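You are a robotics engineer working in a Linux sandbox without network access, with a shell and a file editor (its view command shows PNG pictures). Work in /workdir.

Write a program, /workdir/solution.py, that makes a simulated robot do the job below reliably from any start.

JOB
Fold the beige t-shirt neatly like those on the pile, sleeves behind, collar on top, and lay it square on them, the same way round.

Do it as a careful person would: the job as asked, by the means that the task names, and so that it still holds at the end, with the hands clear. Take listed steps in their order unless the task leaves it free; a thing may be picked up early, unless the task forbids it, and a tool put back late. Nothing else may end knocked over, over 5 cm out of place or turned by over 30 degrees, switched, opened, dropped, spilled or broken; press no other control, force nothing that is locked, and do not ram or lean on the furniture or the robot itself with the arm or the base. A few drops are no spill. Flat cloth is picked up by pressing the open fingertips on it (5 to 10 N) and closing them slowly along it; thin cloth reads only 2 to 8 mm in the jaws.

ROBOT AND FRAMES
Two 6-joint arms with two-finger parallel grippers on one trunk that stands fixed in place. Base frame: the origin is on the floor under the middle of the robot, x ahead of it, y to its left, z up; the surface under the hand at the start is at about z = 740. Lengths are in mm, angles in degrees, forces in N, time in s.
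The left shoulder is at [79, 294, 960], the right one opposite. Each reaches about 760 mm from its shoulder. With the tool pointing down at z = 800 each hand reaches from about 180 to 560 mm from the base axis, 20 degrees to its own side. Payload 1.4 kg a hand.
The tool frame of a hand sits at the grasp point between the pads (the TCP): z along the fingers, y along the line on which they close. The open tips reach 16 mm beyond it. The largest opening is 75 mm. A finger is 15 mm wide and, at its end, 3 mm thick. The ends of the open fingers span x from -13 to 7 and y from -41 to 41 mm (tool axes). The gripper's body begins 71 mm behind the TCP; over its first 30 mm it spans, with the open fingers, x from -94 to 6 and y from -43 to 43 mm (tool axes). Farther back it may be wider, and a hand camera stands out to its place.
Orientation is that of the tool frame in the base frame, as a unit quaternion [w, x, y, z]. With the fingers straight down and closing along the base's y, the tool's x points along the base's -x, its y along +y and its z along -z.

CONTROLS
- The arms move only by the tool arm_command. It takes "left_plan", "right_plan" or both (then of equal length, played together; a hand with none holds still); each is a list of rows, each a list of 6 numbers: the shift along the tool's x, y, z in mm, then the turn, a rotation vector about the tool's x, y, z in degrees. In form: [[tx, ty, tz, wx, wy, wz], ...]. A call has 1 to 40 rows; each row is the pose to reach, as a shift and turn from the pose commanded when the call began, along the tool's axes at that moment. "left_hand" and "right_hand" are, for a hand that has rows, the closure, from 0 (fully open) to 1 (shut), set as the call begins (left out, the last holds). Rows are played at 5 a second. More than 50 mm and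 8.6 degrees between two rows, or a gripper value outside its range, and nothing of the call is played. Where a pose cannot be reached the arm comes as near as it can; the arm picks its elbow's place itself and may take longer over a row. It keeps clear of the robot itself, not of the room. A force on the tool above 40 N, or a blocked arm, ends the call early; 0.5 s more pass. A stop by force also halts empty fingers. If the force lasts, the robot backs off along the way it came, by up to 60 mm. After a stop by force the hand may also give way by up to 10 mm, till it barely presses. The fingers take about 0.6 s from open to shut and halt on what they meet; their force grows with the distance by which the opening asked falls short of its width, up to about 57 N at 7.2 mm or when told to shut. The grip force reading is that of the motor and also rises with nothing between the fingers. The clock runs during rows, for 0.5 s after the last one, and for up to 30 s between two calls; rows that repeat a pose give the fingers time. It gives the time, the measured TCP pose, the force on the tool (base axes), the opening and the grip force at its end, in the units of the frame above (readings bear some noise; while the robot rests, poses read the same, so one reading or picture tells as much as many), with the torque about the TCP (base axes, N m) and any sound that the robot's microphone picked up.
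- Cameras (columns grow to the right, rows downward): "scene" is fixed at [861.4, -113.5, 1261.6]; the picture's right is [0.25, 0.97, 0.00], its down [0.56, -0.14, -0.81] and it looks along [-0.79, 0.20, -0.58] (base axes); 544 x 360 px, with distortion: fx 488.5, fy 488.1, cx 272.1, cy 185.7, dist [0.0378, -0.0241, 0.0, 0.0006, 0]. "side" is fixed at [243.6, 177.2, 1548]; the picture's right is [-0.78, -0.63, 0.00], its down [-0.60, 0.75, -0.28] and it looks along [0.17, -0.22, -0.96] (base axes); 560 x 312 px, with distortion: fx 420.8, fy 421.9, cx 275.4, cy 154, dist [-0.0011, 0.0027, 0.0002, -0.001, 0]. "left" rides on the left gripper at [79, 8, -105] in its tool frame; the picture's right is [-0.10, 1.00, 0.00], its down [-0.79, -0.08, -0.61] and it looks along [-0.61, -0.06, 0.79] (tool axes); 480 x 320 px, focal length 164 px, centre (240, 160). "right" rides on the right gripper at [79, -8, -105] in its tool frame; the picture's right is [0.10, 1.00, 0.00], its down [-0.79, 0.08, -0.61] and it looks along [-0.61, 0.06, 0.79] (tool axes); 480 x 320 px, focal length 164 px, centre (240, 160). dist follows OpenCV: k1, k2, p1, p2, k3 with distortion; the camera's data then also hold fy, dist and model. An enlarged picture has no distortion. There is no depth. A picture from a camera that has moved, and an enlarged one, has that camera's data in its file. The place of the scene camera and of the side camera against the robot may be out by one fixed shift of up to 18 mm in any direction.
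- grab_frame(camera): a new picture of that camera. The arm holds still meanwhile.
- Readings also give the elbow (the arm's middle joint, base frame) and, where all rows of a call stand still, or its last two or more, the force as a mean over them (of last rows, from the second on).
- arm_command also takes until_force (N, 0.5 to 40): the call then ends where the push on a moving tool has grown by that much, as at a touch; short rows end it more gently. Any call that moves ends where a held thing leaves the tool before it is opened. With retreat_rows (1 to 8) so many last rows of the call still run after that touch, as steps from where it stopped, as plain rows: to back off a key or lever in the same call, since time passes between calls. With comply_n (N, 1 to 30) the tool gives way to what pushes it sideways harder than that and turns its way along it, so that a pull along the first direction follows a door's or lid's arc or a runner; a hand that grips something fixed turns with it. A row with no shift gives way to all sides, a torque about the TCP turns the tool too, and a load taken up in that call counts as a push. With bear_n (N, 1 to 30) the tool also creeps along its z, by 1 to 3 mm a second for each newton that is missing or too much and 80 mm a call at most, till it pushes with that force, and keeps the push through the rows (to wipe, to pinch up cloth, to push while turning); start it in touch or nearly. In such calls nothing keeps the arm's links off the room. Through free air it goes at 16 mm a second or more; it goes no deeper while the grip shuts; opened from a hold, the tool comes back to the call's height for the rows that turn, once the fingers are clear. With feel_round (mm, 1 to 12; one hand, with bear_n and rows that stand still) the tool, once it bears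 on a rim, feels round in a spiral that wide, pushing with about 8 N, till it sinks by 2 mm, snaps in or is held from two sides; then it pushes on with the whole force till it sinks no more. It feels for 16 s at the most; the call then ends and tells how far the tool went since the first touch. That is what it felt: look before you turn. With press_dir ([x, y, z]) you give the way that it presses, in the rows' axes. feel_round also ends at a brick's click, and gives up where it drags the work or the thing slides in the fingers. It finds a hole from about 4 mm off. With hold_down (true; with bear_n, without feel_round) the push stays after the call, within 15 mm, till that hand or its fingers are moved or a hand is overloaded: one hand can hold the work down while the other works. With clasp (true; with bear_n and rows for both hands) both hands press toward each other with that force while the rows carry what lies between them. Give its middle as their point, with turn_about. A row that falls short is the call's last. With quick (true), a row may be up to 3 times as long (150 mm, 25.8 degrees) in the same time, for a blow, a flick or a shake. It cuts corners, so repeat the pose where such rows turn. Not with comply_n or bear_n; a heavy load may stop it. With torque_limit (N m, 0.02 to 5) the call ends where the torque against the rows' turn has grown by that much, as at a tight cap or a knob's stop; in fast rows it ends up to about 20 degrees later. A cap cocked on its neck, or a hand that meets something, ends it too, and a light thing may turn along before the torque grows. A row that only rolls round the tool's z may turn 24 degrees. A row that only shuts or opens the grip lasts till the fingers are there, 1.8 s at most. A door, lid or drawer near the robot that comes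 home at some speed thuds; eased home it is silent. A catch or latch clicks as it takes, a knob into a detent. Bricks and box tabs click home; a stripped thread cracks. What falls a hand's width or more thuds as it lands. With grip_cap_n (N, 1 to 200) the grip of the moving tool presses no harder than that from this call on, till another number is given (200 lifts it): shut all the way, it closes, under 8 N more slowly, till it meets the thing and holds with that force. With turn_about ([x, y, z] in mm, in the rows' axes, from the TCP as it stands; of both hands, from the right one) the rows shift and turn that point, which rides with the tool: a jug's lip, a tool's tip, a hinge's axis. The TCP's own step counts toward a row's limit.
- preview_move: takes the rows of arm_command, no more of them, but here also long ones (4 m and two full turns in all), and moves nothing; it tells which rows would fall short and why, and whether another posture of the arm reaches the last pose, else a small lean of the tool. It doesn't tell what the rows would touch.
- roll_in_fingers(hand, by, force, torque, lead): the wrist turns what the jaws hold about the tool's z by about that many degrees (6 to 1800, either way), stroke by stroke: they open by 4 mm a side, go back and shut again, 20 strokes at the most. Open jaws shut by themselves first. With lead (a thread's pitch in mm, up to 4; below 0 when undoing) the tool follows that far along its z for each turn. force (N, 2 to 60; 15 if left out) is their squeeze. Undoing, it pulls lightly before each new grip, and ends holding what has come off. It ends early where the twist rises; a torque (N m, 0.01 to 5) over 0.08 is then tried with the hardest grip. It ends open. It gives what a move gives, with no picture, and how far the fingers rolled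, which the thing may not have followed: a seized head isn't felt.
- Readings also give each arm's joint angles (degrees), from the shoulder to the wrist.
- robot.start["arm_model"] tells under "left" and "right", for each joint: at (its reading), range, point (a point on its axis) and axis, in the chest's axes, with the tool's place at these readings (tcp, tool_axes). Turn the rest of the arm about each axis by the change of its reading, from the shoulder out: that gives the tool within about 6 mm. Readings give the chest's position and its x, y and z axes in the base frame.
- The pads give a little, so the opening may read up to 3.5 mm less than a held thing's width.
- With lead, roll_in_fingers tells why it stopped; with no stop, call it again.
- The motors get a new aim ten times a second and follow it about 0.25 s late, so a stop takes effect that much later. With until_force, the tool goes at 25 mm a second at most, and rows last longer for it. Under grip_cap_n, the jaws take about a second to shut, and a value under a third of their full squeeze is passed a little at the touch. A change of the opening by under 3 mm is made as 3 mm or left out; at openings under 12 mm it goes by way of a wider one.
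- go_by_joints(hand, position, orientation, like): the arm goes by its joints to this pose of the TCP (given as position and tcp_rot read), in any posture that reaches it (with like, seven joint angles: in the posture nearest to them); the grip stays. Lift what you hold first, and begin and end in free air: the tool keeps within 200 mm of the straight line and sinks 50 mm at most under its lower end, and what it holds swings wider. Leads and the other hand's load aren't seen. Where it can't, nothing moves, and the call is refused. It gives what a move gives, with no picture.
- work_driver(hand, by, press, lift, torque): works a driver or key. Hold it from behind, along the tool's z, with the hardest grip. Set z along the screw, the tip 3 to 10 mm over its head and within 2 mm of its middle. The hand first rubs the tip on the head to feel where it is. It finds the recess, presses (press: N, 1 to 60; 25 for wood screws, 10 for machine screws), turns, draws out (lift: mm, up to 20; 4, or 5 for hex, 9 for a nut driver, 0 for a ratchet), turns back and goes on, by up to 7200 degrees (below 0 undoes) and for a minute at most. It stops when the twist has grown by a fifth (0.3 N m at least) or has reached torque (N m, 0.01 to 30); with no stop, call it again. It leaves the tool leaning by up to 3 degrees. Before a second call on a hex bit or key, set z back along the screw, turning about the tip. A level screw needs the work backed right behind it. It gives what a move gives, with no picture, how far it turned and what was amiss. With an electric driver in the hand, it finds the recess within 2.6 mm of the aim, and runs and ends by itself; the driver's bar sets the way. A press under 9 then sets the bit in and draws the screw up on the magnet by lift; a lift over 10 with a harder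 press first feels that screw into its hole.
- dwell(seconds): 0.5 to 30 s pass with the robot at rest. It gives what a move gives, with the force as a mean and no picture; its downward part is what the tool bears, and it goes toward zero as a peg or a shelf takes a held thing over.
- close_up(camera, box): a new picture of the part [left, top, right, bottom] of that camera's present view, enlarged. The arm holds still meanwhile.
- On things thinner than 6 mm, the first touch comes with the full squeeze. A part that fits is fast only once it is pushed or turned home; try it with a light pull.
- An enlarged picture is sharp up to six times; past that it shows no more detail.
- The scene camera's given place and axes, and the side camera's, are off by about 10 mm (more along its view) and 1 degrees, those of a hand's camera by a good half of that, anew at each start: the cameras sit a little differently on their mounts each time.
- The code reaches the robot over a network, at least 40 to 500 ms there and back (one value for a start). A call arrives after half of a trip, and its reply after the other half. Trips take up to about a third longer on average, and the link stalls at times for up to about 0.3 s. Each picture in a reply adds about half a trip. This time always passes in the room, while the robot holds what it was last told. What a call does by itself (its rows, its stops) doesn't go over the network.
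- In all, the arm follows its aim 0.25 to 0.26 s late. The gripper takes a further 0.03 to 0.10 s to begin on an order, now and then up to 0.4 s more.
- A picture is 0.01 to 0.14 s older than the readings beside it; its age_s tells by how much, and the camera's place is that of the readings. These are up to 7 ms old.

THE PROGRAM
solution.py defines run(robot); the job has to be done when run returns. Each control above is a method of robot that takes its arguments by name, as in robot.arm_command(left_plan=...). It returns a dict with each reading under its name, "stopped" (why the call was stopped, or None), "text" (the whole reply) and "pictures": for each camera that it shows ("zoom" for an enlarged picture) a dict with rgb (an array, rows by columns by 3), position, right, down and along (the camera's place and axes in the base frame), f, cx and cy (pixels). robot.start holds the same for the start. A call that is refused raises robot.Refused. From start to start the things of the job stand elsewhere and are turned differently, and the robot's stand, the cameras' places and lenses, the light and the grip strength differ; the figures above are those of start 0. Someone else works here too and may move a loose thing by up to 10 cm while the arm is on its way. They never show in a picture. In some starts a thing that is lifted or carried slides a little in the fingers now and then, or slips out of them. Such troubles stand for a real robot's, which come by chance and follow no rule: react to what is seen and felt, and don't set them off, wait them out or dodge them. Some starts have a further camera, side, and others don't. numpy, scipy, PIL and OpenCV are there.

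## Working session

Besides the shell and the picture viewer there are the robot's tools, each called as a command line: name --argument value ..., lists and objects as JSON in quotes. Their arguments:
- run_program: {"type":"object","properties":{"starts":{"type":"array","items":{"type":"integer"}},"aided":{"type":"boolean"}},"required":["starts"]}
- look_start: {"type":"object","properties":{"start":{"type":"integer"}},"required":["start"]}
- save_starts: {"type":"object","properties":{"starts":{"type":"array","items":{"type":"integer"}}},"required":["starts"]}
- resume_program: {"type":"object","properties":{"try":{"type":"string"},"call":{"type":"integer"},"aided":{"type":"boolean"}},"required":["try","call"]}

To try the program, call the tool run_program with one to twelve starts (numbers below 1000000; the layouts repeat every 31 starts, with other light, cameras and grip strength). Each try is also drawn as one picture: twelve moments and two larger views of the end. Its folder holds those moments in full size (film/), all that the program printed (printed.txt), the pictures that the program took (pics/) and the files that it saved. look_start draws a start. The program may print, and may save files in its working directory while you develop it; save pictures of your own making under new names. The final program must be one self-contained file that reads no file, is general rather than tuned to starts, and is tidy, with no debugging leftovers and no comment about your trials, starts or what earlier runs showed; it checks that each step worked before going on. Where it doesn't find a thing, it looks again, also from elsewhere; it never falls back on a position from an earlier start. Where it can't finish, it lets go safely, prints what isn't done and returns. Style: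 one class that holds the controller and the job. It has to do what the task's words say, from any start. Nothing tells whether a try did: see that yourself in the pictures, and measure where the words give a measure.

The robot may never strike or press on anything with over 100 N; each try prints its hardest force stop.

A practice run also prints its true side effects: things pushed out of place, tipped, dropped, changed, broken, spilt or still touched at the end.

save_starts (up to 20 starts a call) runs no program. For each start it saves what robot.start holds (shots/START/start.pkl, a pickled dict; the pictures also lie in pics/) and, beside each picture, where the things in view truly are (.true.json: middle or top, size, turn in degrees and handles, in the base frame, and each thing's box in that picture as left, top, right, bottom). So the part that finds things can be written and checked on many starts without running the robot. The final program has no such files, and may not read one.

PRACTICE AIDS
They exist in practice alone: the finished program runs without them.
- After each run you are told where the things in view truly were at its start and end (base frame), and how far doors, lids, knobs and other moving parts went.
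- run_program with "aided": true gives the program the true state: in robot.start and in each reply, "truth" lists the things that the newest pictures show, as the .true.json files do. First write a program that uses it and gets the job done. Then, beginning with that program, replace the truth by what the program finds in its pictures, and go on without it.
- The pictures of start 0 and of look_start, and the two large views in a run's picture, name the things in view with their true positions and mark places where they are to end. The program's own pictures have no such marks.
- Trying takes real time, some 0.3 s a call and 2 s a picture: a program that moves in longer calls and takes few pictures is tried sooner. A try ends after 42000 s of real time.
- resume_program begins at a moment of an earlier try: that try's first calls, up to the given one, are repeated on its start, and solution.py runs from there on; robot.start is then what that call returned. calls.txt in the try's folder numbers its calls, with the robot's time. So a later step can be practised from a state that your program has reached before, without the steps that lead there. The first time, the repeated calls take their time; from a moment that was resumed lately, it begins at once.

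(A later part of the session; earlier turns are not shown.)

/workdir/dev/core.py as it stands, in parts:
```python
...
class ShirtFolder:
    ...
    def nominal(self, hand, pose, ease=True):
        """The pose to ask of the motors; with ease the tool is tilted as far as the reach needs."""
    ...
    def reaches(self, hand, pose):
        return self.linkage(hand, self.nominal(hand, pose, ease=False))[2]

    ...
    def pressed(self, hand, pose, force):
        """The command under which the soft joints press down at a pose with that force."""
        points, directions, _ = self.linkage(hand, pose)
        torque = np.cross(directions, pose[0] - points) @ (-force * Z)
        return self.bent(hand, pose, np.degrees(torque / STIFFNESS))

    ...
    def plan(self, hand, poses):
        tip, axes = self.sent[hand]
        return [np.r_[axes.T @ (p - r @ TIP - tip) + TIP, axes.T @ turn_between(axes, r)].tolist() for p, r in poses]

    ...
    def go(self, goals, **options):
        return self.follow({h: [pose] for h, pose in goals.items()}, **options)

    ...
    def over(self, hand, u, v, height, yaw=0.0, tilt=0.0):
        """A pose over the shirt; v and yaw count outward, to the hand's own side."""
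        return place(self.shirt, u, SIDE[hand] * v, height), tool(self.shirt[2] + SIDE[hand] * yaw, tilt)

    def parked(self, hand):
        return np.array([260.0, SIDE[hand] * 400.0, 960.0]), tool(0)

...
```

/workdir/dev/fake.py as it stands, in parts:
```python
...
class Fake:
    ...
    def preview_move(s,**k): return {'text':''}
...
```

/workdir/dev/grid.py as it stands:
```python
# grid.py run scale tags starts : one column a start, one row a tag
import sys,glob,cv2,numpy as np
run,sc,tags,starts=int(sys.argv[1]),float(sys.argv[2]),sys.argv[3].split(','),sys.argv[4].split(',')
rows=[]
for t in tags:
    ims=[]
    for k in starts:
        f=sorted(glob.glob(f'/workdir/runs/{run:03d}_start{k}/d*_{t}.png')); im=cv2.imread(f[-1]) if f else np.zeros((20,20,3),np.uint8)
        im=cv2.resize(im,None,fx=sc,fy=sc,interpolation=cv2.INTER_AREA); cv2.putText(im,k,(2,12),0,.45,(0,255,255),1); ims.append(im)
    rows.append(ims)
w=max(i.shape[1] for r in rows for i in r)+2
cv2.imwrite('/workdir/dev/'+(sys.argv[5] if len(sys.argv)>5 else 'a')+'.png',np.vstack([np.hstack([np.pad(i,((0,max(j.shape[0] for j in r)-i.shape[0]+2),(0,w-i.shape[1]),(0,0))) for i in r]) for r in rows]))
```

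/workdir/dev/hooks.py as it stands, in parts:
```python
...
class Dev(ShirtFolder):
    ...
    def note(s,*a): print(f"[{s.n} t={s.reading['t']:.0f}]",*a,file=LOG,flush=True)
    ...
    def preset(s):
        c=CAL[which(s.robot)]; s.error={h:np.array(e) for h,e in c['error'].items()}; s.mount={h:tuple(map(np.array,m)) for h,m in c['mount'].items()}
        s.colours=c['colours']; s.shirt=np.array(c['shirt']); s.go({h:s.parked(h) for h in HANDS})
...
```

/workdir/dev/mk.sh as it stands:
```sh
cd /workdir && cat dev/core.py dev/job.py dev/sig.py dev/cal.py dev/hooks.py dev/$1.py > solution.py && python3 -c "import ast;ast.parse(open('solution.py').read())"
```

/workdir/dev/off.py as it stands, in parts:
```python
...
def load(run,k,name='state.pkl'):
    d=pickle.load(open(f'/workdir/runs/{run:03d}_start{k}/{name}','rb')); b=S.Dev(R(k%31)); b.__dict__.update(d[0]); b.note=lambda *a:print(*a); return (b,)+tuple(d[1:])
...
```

View /workdir/start0/pics/000_side.png

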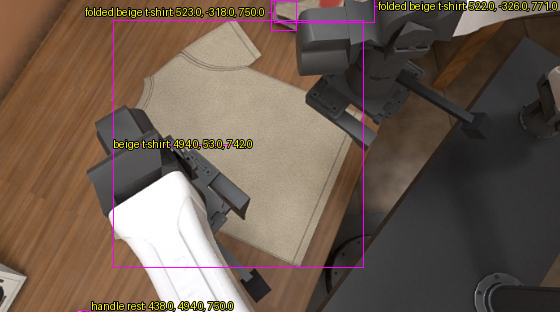

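```bash
cd /workdir; python3 dev/grid.py 15 0.9 top_right,top_packet,final 1,9,15,0,6,22 a; python3 dev/grid.py 17 0.9 top_right,top_packet,final 22,3,9,6,23,0 b; cat shots/0/pics/*scene*.true.json 2>/dev/null | head -60; ls shots | head -40
```

```text
{"time_s": 0.0, "things": [{"name": "beige t-shirt", "centre": [494.0, 53.0, 742.0], "corners": [[315.0, -168.0, 742.0], [671.0, -160.0, 743.0], [538.0, 327.0, 743.0], [227.0, 153.0, 742.0]], "top_z": 748.0, "own_corners": [[315.0, -168.0, 742.0], [227.0, 153.0, 742.0], [538.0, 327.0, 743.0], [671.0, -160.0, 743.0]], "lies_open": 1.0, "neck": [690.0, 107.0, 742.0], "box": [147, 206, 539, 373]}, {"name": "side handle", "centre": [444.0, 470.0, 762.0], "size": [16.0, 70.0, 31.0], "yaw": -75.0, "tilt": 0, "foot_top_z": [747.0, 778.0]}, {"name": "water pan", "centre": [230.0, 458.0, 772.0], "size": [147.0, 147.0, 64.0], "yaw": -75.0, "tilt": 0, "foot_top_z": [740.0, 804.0], "box": [448, 150, 536, 202]}, {"name": "lid knob", "centre": [343.0, 499.0, 757.0], "size": [30.0, 30.0, 34.0], "yaw": -75.0, "tilt": 0, "foot_top_z": [740.0, 774.0], "box": [542, 198, 556, 222]}, {"name": "handle rest", "centre": [438.0, 494.0, 750.0], "size": [90.0, 80.0, 20.0], "yaw": -75.0, "tilt": 0, "foot_top_z": [740.0, 760.0], "box": [546, 243, 556, 257]}, {"name": "side handle", "centre": [431.0, 518.0, 762.0], "size": [16.0, 70.0, 31.0], "yaw": -75.0, "tilt": 0, "foot_top_z": [747.0, 778.0]}, {"name": "folded beige t-shirt", "centre": [522.0, -326.0, 771.0], "size": [189.0, 229.0, 21.0], "yaw": -80.0, "tilt": 0, "foot_top_z": [761.0, 782.0], "box": [-12, 319, 81, 373]}, {"name": "folded beige t-shirt", "centre": [523.0, -318.0, 750.0], "size": [189.0, 229.0, 21.0], "yaw": -83.0, "tilt": 0, "foot_top_z": [738.0, 762.0], "box": [72, 330, 91, 372]}]}0
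1
10
11
12
13
14
15
16
17
18
19
2
20
21
22
23
24
25
26
27
28
29
3
30
4
5
6
7
8
9
```

View /workdir/dev/a.png

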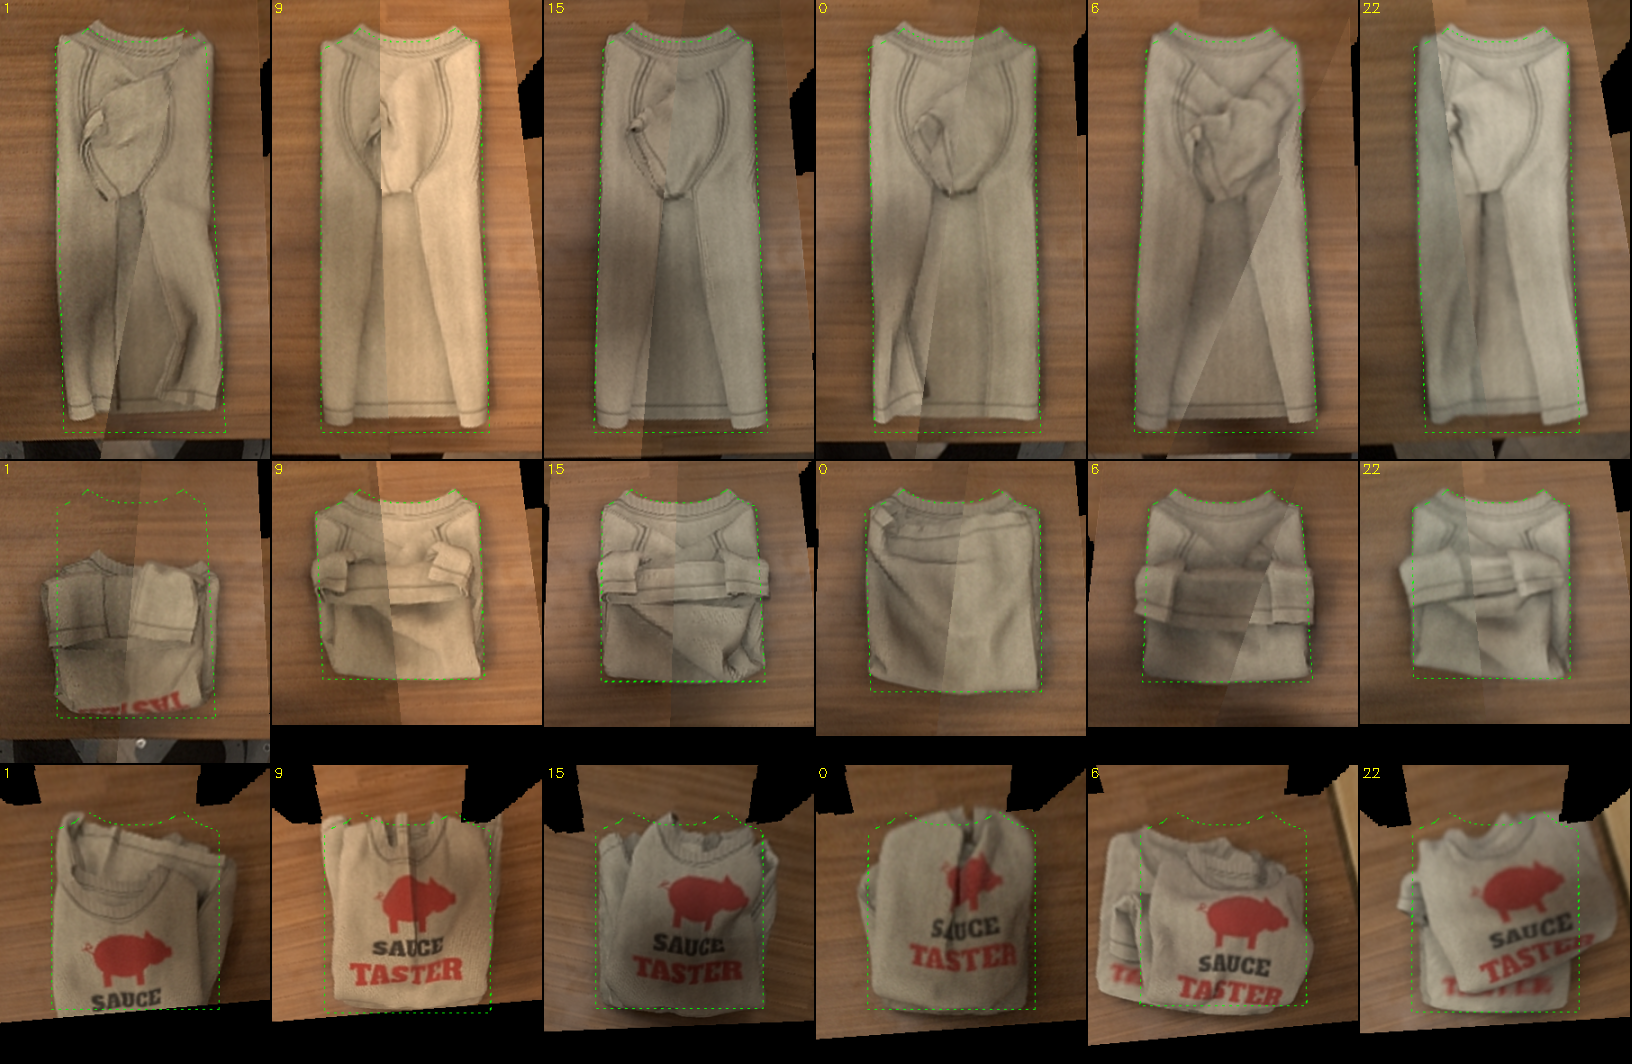

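View /workdir/dev/b.png

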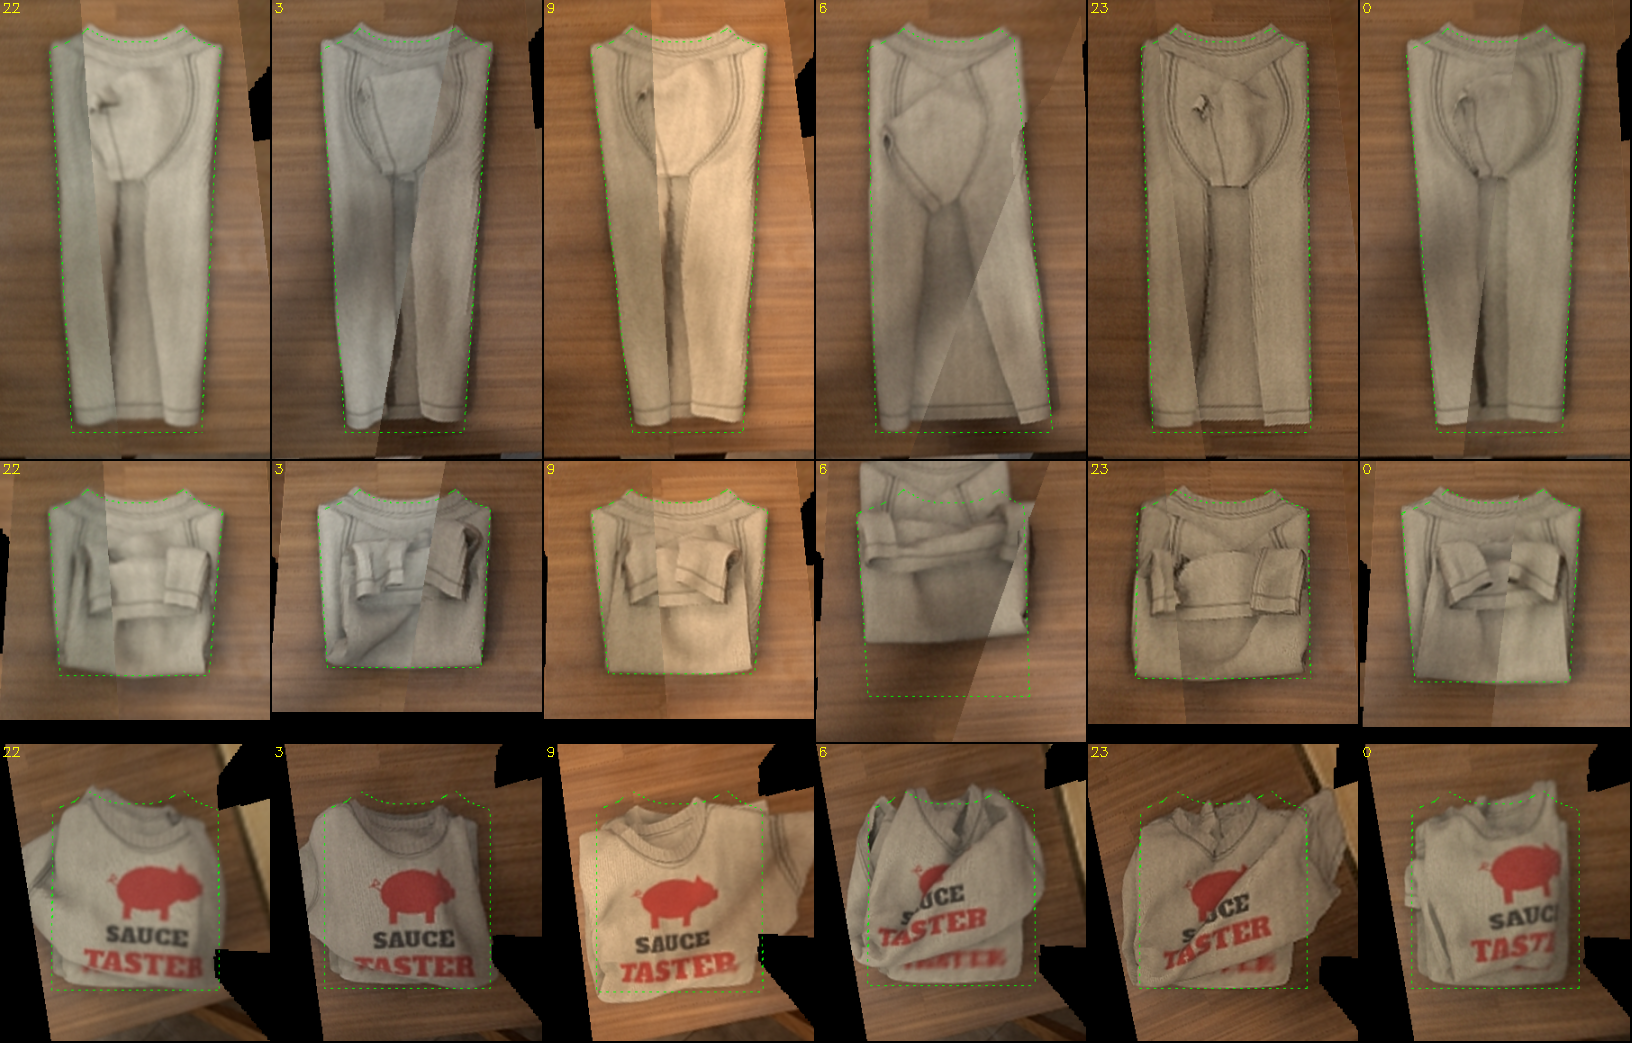

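```bash
cd /workdir; grep -h "hem inset" runs/016_start*/log.txt | cut -c1-120; cat > dev/e15.py <<'EOF'
def run(robot):
    b=Dev(robot); b.preset(); seen=set()
    for h,v in (('left',78),('left',45),('right',150),('right',-45)):
        b.go({h:b.over(h,80,v,170)}); 
        for yaw in (-150,-135,-120,-105,-90,-70,-50,45,70,90):
            row=[]
            for tilt in (-30,-15,0,15,30):
                lo=None
                for i in (9,19,29,39,49,59):
                    pose=b.over(h,i,v,4,yaw,tilt)
                    if not b.reaches(h,pose): continue
                    tip,axes=b.pressed(h,b.nominal(h,pose),12)
                    t=robot.preview_move(**{h+'_plan':b.plan(h,[(tip+120*Z,axes),(tip+40*Z,axes),(tip-4*X,axes)])})['text']
                    if 'fall short' not in t: lo=i; break
                    if len(seen)<4 and t[:60] not in seen: seen.add(t[:60]); b.note(t[:400])
                row.append(lo)
            b.note(h,v,yaw,row)
        b.go({h:b.parked(h)})
EOF
sh dev/mk.sh e15
```

```text
[43 t=77] hem inset {'right': 14, 'left': 44} [ 217.3 -123.9   15.2]
[43 t=83] hem inset {'right': 14, 'left': 14} [289.7  29.1  16.6]
[43 t=81] hem inset {'right': 14, 'left': 64} [ 235.8 -122.9   16.6]
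[43 t=95] hem inset {'right': 14, 'left': 59} [236.9  75.   20.5]
```

run_program --starts '[6,9]' --aided true

```text
start 6: the program ran to its end; ended at 215 s after 480 calls; force stops 0; side effects: none; picture: runs/018_start6/film.png
truly, at the start (base frame, mm): beige t-shirt middle [459.0, 160.0, 742.0], its own corners (two of the hem, then the upper outer ends) [[279.0, -62.0, 742.0], [191.0, 259.0, 742.0], [503.0, 433.0, 743.0], [636.0, -54.0, 743.0]], the middle of its top edge [654.0, 213.0, 742.0], 100% lying open; folded beige t-shirt middle [487.0, -283.0, 771.0], turned -88.0 degrees; folded beige t-shirt middle [489.0, -277.0, 750.0], turned -90.0 degrees; water pan middle [194.0, 564.0, 772.0], turned -75.0 degrees; side handle middle [409.0, 576.0, 762.0], turned -75.0 degrees; lid knob middle [307.0, 605.0, 757.0], turned -75.0 degrees; handle rest middle [402.0, 600.0, 750.0], turned -75.0 degrees; side handle middle [396.0, 624.0, 762.0], turned -75.0 degrees
truly, at the end (base frame, mm): beige t-shirt middle [459.0, 160.0, 742.0], its own corners (two of the hem, then the upper outer ends) [[279.0, -62.0, 742.0], [191.0, 259.0, 742.0], [503.0, 433.0, 743.0], [636.0, -54.0, 743.0]], the middle of its top edge [654.0, 213.0, 742.0], 100% lying open; water pan middle [194.0, 564.0, 772.0], turned -75.0 degrees; lid knob middle [307.0, 605.0, 757.0], turned -75.0 degrees; side handle middle [409.0, 576.0, 762.0], turned -75.0 degrees; side handle middle [396.0, 624.0, 762.0], turned -75.0 degrees; handle rest middle [402.0, 600.0, 750.0], turned -75.0 degrees; folded beige t-shirt middle [487.0, -283.0, 771.0], turned -88.0 degrees; folded beige t-shirt middle [489.0, -277.0, 750.0], turned -90.0 degrees; fire door middle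 [112.0, 700.0, 784.0], turned -75.0 degrees; smoker lid middle [314.0, 752.0, 775.0], turned -75.0 degrees

start 9: the program ran to its end; ended at 203 s after 598 calls; force stops 0; side effects: none; picture: runs/018_start9/film.png
truly, at the start (base frame, mm): beige t-shirt middle [459.0, 18.0, 742.0], its own corners (two of the hem, then the upper outer ends) [[279.0, -204.0, 742.0], [191.0, 118.0, 742.0], [503.0, 292.0, 743.0], [636.0, -195.0, 743.0]], the middle of its top edge [654.0, 72.0, 742.0], 100% lying open; side handle middle [409.0, 435.0, 762.0], turned -75.0 degrees; lid knob middle [307.0, 464.0, 757.0], turned -75.0 degrees; water pan middle [194.0, 423.0, 772.0], turned -75.0 degrees; handle rest middle [402.0, 459.0, 750.0], turned -75.0 degrees; side handle middle [396.0, 483.0, 762.0], turned -75.0 degrees; folded beige t-shirt middle [471.0, -390.0, 771.0], turned -86.0 degrees; folded beige t-shirt middle [473.0, -384.0, 750.0], turned -89.0 degrees; smoker lid middle [314.0, 611.0, 775.0], turned -75.0 degrees
truly, at the end (base frame, mm): beige t-shirt middle [459.0, 18.0, 742.0], its own corners (two of the hem, then the upper outer ends) [[279.0, -204.0, 742.0], [191.0, 118.0, 742.0], [503.0, 292.0, 743.0], [636.0, -195.0, 743.0]], the middle of its top edge [654.0, 72.0, 742.0], 100% lying open; lid knob middle [307.0, 464.0, 757.0], turned -75.0 degrees; water pan middle [194.0, 423.0, 772.0], turned -75.0 degrees; side handle middle [409.0, 435.0, 762.0], turned -75.0 degrees; side handle middle [396.0, 483.0, 762.0], turned -75.0 degrees; handle rest middle [402.0, 459.0, 750.0], turned -75.0 degrees; folded beige t-shirt middle [471.0, -390.0, 771.0], turned -86.0 degrees; smoker lid middle [314.0, 611.0, 775.0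], turned -75.0 degrees; folded beige t-shirt middle [473.0, -384.0, 750.0], turned -89.0 degrees; parts stand middle [88.0, 642.0, 763.0], turned -75.0 degrees; leaflet middle [606.0, 675.0, 873.0], turned -75.0 degrees
```

```bash
cd /workdir; for k in 6 9; do cut -c1-420 runs/018_start$k/log.txt | sed 's/\[[0-9]* t=[0-9]*\] //; s/None/-/g'; done
```

```text
left hand would fall short: row 1, 2, 3 (row 1: the arm would meet the robot's body; short by 17.0 mm and 22.0 degrees; no clear posture reaches the last pose from here)
left hand would fall short: row 2, 3 (row 2: the arm would meet the robot's body; short by 80.0 mm and 0.0 degrees; no clear posture reaches the last pose from here)
left hand would fall short: row 3 (row 3: the arm would meet the robot's body; short by 36.0 mm and 0.0 degrees; no clear posture reaches the last pose from here; it does with the tool turned by [10.0, 10.0, -4.0] degrees about the base axes)
left 78 -150 [-, -, -, 59, -]
left 78 -135 [-, -, -, 59, 39]
left 78 -120 [59, 59, 59, 49, 39]
left 78 -105 [29, 29, 29, 39, 39]
left 78 -90 [9, 19, 29, 39, 49]
left 78 -70 [9, 9, 19, 49, -]
left 78 -50 [9, 9, 39, -, -]
left 78 45 [9, 9, 29, 59, -]
left 78 70 [19, 29, 29, -, -]
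left 78 90 [59, 59, -, -, -]
left 45 -150 [-, -, -, 49, 29]
left 45 -135 [-, -, 59, 49, 29]
left 45 -120 [49, 49, 49, 39, 29]
left 45 -105 [19, 19, 19, 29, 29]
left 45 -90 [9, 9, 19, 29, 39]
left 45 -70 [9, 9, 9, 39, -]
left 45 -50 [9, 9, 39, -, -]
left 45 45 [9, 9, 19, 49, 59]
left 45 70 [19, 19, 39, -, -]
left 45 90 [59, -, -, -, -]
right hand would fall short: row 2, 3 (row 2: the arm would meet the robot's body; short by 69.0 mm and 0.0 degrees; no clear posture reaches the last pose from here)
right 150 -150 [49, 29, 9, -, -]
right 150 -135 [39, 29, 9, 9, 9]
right 150 -120 [29, 29, 9, 9, 9]
right 150 -105 [9, 9, 9, 9, 9]
right 150 -90 [9, 9, 9, 9, 9]
right 150 -70 [9, 9, 9, 9, 9]
right 150 -50 [-, 9, 9, 9, 9]
right 150 45 [9, 9, 9, 29, 49]
right 150 70 [9, 9, 9, 9, 39]
right 150 90 [9, 9, -, -, -]
right -45 -150 [-, -, -, 29, 9]
right -45 -135 [-, -, -, 39, 19]
right -45 -120 [-, -, -, 49, 29]
right -45 -105 [-, -, -, 39, 29]
right -45 -90 [-, -, -, 29, 19]
right -45 -70 [-, -, -, 19, 19]
right -45 -50 [-, -, -, 19, 29]
right -45 45 [9, 9, 49, -, -]
right -45 70 [9, 39, -, -, -]
right -45 90 [-, -, -, -, -]
left hand would fall short: row 1, 2, 3 (row 1: the arm would meet the robot's body; short by 20.0 mm and 25.0 degrees; no clear posture reaches the last pose from here)
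left hand would fall short: row 2, 3 (row 2: the arm would meet the robot's body; short by 79.0 mm and 0.0 degrees; no clear posture reaches the last pose from here)
left hand would fall short: row 3 (row 3: the arm would meet the robot's body; short by 34.0 mm and 0.0 degrees; no clear posture reaches the last pose from here; it does with the tool turned by [9.0, 11.0, -4.0] degrees about the base axes)
left 78 -150 [-, -, -, 59, 39]
left 78 -135 [-, -, -, 59, 39]
left 78 -120 [59, 59, 59, 49, 49]
left 78 -105 [29, 29, 39, 39, 49]
left 78 -90 [19, 19, 29, 39, 49]
left 78 -70 [9, 9, 29, 59, -]
left 78 -50 [9, 9, 49, -, -]
left 78 45 [9, 19, 29, -, -]
left 78 70 [-, -, -, -, -]
left 78 90 [-, -, -, -, -]
left 45 -150 [-, -, -, 49, 29]
left 45 -135 [-, -, 59, 49, 39]
left 45 -120 [49, 49, 49, 39, 39]
left 45 -105 [19, 29, 29, 29, 39]
left 45 -90 [9, 19, 19, 29, 39]
left 45 -70 [9, 9, 19, 49, -]
left 45 -50 [9, 9, 39, -, -]
left 45 45 [9, 9, 29, -, -]
left 45 70 [-, -, -, -, -]
left 45 90 [-, -, -, -, -]
right hand would fall short: row 2, 3 (row 2: the arm would meet the robot's body; short by 71.0 mm and 0.0 degrees; no clear posture reaches the last pose from here)
right 150 -150 [-, -, -, -, -]
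right 150 -135 [-, 49, 29, -, -]
right 150 -120 [59, 49, 29, 9, -]
right 150 -105 [29, 29, 19, 9, 9]
right 150 -90 [9, 9, 9, 9, 9]
right 150 -70 [9, 9, 9, 9, 9]
right 150 -50 [9, 9, 9, 9, 9]
right 150 45 [9, 9, 9, 49, -]
right 150 70 [9, 9, 9, 9, 19]
right 150 90 [9, 9, 9, 9, -]
right -45 -150 [-, -, -, 59, 29]
right -45 -135 [-, -, -, -, 39]
right -45 -120 [-, -, -, -, 49]
right -45 -105 [-, -, -, -, 49]
right -45 -90 [-, 59, 59, 59, 49]
right -45 -70 [29, 39, 39, 49, 49]
right -45 -50 [9, 19, 39, 49, 59]
right -45 45 [9, 9, 59, -, -]
right -45 70 [9, 19, 39, -, -]
right -45 90 [-, -, -, -, -]
```

```bash
cd /workdir; cat > dev/t4.py <<'EOF'
import json,glob,numpy as np
for k in range(31):
    T=json.load(open(glob.glob(f'shots/{k}/pics/*scene*.true.json')[0]))['things']
    allT=[t for f in glob.glob(f'shots/{k}/pics/*.true.json') for t in json.load(open(f))['things']]
    s=[t for t in allT if t['name']=='beige t-shirt'][0]; P=[t for t in allT if t['name'].startswith('folded')]
    if not P: print(k,'no pile'); continue
    p=max(P,key=lambda t:t['centre'][2]); c=np.array(s['own_corners'])[:,:2]; o=(c[0]+c[1])/2; a=np.radians(15.3); R=np.array([[np.cos(a),-np.sin(a)],[np.sin(a),np.cos(a)]])
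    yaw=p['yaw']+90; pc=np.array(p['centre'][:2]); C=pc+375*np.array([-np.sin(np.radians(yaw)),np.cos(np.radians(yaw))])
    print(k,o.round(),pc,yaw,'pile uv',((pc-o)@R).round(),'C uv',((C-o)@R).round(),'C',C.round(), 'r',np.linalg.norm(pc-[60,-300]).round())
EOF
python3 dev/t4.py; cat dev/fake.py; cat dev/off.py
```

```text
0 [271.  -8.] [ 522. -326.] 10.0 pile uv [ 158. -373.] C uv [193.  -0.] C [457.  43.] r 463.0
1 [271.  63.] [ 508. -275.] 9.0 pile uv [ 139. -389.] C uv [181. -16.] C [449.  95.] r 449.0
2 [271.  -8.] [ 543. -331.] -6.0 pile uv [ 177. -384.] C uv [313. -34.] C [582.  42.] r 484.0
3 [235.  28.] [ 482. -295.] 9.0 pile uv [ 153. -376.] C uv [194.  -4.] C [423.  75.] r 422.0
4 no pile
5 [ 235. -114.] [ 478. -476.] 17.0 pile uv [ 139. -414.] C uv [128. -39.] C [ 368. -117.] r 454.0
6 [235.  98.] [ 487. -283.] 2.0 pile uv [ 142. -434.] C uv [229. -70.] C [474.  92.] r 427.0
7 [ 235. -114.] [ 482. -474.] 11.0 pile uv [ 143. -413.] C uv [171. -39.] C [ 410. -106.] r 456.0
8 [235. -43.] [ 471. -392.] 9.0 pile uv [ 136. -399.] C uv [177. -26.] C [412. -22.] r 421.0
9 [235. -43.] [ 471. -390.] 4.0 pile uv [ 136. -397.] C uv [210. -29.] C [445. -16.] r 421.0
10 [235. -43.] [ 463. -370.] 7.0 pile uv [ 134. -376.] C uv [188.  -5.] C [417.   2.] r 409.0
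11 [271.  -8.] [ 499. -330.] 19.0 pile uv [ 135. -371.] C uv [111.   3.] C [377.  25.] r 440.0
12 [271.  -8.] [ 506. -359.] 19.0 pile uv [ 134. -401.] C uv [110. -27.] C [384.  -4.] r 450.0
13 [ 235. -114.] [ 498. -443.] 24.0 pile uv [ 167. -387.] C uv [110. -17.] C [ 345. -100.] r 461.0
14 [235. -43.] [ 467. -370.] 16.0 pile uv [ 137. -377.] C uv [133.  -2.] C [364. -10.] r 413.0
15 [235. -43.] [ 519. -383.] 28.0 pile uv [ 184. -403.] C uv [102. -37.] C [343. -52.] r 466.0
16 [306.  28.] [ 551. -345.] 5.0 pile uv [ 138. -424.] C uv [205. -55.] C [518.  29.] r 493.0
17 [235.  28.] [ 489. -321.] 26.0 pile uv [ 153. -403.] C uv [ 83. -35.] C [325.  16.] r 430.0
18 [ 235. -114.] [ 487. -465.] 5.0 pile uv [ 150. -406.] C uv [217. -37.] C [454. -91.] r 458.0
19 [271.  -8.] [ 546. -358.] 18.0 pile uv [ 173. -411.] C uv [155. -36.] C [430.  -1.] r 489.0
20 [235.  28.] [ 496. -330.] 8.0 pile uv [ 157. -414.] C uv [205. -42.] C [444.  41.] r 437.0
21 [235. -43.] [ 481. -375.] 3.0 pile uv [ 150. -385.] C uv [230. -19.] C [461.  -1.] r 428.0
22 [ 235. -114.] [ 473. -506.] -2.0 pile uv [ 126. -441.] C uv [238. -83.] C [ 486. -131.] r 462.0
23 [ 235. -114.] [ 551. -476.] -10.0 pile uv [ 209. -433.] C uv [369. -94.] C [ 616. -107.] r 522.0
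24 [271.  -8.] [ 509. -355.] 9.0 pile uv [ 138. -398.] C uv [179. -25.] C [450.  15.] r 452.0
25 [306.  28.] [ 551. -290.] 20.0 pile uv [ 153. -371.] C uv [122.   3.] C [423.  62.] r 491.0
26 [235. -43.] [ 473. -386.] 11.0 pile uv [ 139. -394.] C uv [167. -20.] C [401. -18.] r 422.0
27 [271.  -8.] [ 576. -368.] 3.0 pile uv [ 199. -428.] C uv [279. -62.] C [556.   6.] r 520.0
28 [235. -43.] [ 524. -404.] 7.0 pile uv [ 183. -424.] C uv [238. -53.] C [478. -32.] r 476.0
29 [271.  -8.] [ 502. -347.] 18.0 pile uv [ 133. -388.] C uv [116. -14.] C [386.  10.] r 444.0
30 [ 235. -114.] [ 502. -456.] 29.0 pile uv [ 167. -401.] C uv [ 78. -36.] C [ 320. -128.] r 469.0
# kinematic stand-in for the robot, to catch exceptions and unreachable poses before a real run
import sys,pickle,os; sys.path.insert(0,'/workdir/dev'); sys.path.insert(0,'/workdir')
import numpy as np,cv2
from scipy.spatial.transform import Rotation as Rot
import pnp
from kin import Arm
class Fake:
    class Refused(Exception): pass
    def __init__(s,k):
        s.start=pickle.load(open(f'/workdir/shots/{k}/start.pkl','rb')); s.r=dict(s.start); s.o,s.M=pnp.frame(k); s.r['text']=''; s.r['stopped']=None
        s.p={};s.m={}; s.arm={h:Arm(s.start['arm_model'][h],np.array(s.start['chest position'])) for h in('left','right')}; s.q={h:None for h in s.arm}
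        for h in('left','right'):
            q=s.r[h+'_tcp_rot']; R=Rot.from_quat(q[1:]+q[:1]).as_matrix(); p=np.array(s.r[h+'_position']); s.p[h]=p,R; c=s.start['pictures'][h]
            s.m[h]=R.T@(c['position']-p),np.array([c['right'],c['down'],c['along']])@R
        poly=np.vstack([pnp.HALF,pnp.HALF[-2:0:-1]*[1,-1]]); s.G=np.zeros((1400,1400),np.uint8); cv2.fillPoly(s.G,[(poly[:,::-1]+[700,400]).astype(np.int32)],1)
        from sig import PILE; px,py,a=PILE[k]; a=np.radians(a); c=np.array([[1,1],[1,-1],[-1,-1],[-1,1]])*[112,94]@np.array([[np.cos(a),np.sin(a)],[-np.sin(a),np.cos(a)]])+[px,py]; cv2.fillPoly(s.G,[(((c-s.o)@s.M.T)[:,::-1]+[700,400]).astype(np.int32)],1)
    def arm_command(s,**k):
        s.r=dict(s.r); n=0
        for h in('left','right'):
            if h+'_plan' not in k: continue
            p,R=s.p[h]; last=np.zeros(6); n=len(k[h+'_plan']); assert n<=40
            for row in np.array(k[h+'_plan']):
                Q=Rot.from_rotvec(row[3:],degrees=True); assert np.linalg.norm(row[:3]-last[:3])<=50,('step',row,last); assert np.degrees((Q*Rot.from_rotvec(last[3:],degrees=True).inv()).magnitude())<=8.6,'turn'; last=row
                s.p[h]=p+R@row[:3],R@Q.as_matrix(); s.q[h],e=s.arm[h].ik(*s.p[h],s.q[h])
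                if e>2: print('UNREACHABLE',h,s.p[h][0].round(),e.round(),s.q[h].round())
            s.r[h+'_position']=s.p[h][0].tolist(); q=Rot.from_matrix(s.p[h][1]).as_quat(); s.r[h+'_tcp_rot']=[q[3],*q[:3]]
            if h+'_hand' in k: s.r[h+'_grip_width']=max(2,75*(1-k[h+'_hand']))
        s.r['t']+=n/5+.5; return s.r
    def preview_move(s,**k): return {'text':''}
    def grab_frame(s,camera):
        h=camera if camera in s.p else 'left'; p,R=s.p[h]; o,M=s.m[h]; M=M@R.T; c=dict(position=p+R@o,right=M[0],down=M[1],along=M[2],f=164.1,cx=240.,cy=160.)
        yy,xx=np.mgrid[0:320,0:480]; d=pnp.rays(c,np.c_[xx.ravel(),yy.ravel()]+.5); t=(742-c['position'][2])/np.minimum(d[:,2],-1e-3); uv=(c['position'][:2]+d[:,:2]*t[:,None]-s.o)@s.M.T
        m=s.G[np.clip(uv[:,0]+400,0,1399).astype(int),np.clip(uv[:,1]+700,0,1399).astype(int)].reshape(320,480,1)
        c['rgb']=np.where(m,[190,165,130],[150,100,60]).astype(np.uint8)
        for sg in(-1,1):
            q=(np.array([4.3,sg*39,15])-o)@s.m[h][1].T; x,y=q[:2]/q[2]*164.1+[240,160]; cv2.fillPoly(c['rgb'],[np.int32([[x,y],[x-sg*3,y+70],[x+sg*70,y+70]])],(30,30,30))
        return {'pictures':{camera:c}}
if __name__=='__main__':
    os.makedirs('/tmp/fake',exist_ok=True); os.chdir('/tmp/fake'); import solution
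    for k in sys.argv[1:]: solution.run(Fake(int(k)))
    print(open('log.txt').read()[-6000:])
# offline helpers: a controller restored from a saved state
import sys,pickle,os; sys.path.insert(0,'/workdir/dev'); sys.path.insert(0,'/workdir')
import numpy as np,cv2
np.set_printoptions(precision=1,suppress=True,linewidth=220)
os.makedirs('/tmp/fake',exist_ok=True); os.chdir('/tmp/fake')
import solution as S
os.chdir('/workdir')
class R:
    def __init__(s,k): s.start=pickle.load(open(f'/workdir/shots/{k}/start.pkl','rb'))
def load(run,k,name='state.pkl'):
    d=pickle.load(open(f'/workdir/runs/{run:03d}_start{k}/{name}','rb')); b=S.Dev(R(k%31)); b.__dict__.update(d[0]); b.note=lambda *a:print(*a); return (b,)+tuple(d[1:])
def tile(ims,cols,out='dev/a.png',sc=1):
    ims=[cv2.resize(i,None,fx=sc,fy=sc,interpolation=cv2.INTER_AREA) for i in ims]
    h=max(i.shape[0] for i in ims); w=max(i.shape[1] for i in ims); ims=[np.pad(i,((0,h-i.shape[0]+2),(0,w-i.shape[1]+2),(0,0))) for i in ims]
    while len(ims)%cols: ims.append(ims[0]*0)
    cv2.imwrite('/workdir/'+out,np.vstack([np.hstack(ims[i:i+cols]) for i in range(0,len(ims),cols)])[:,:,::-1])
```

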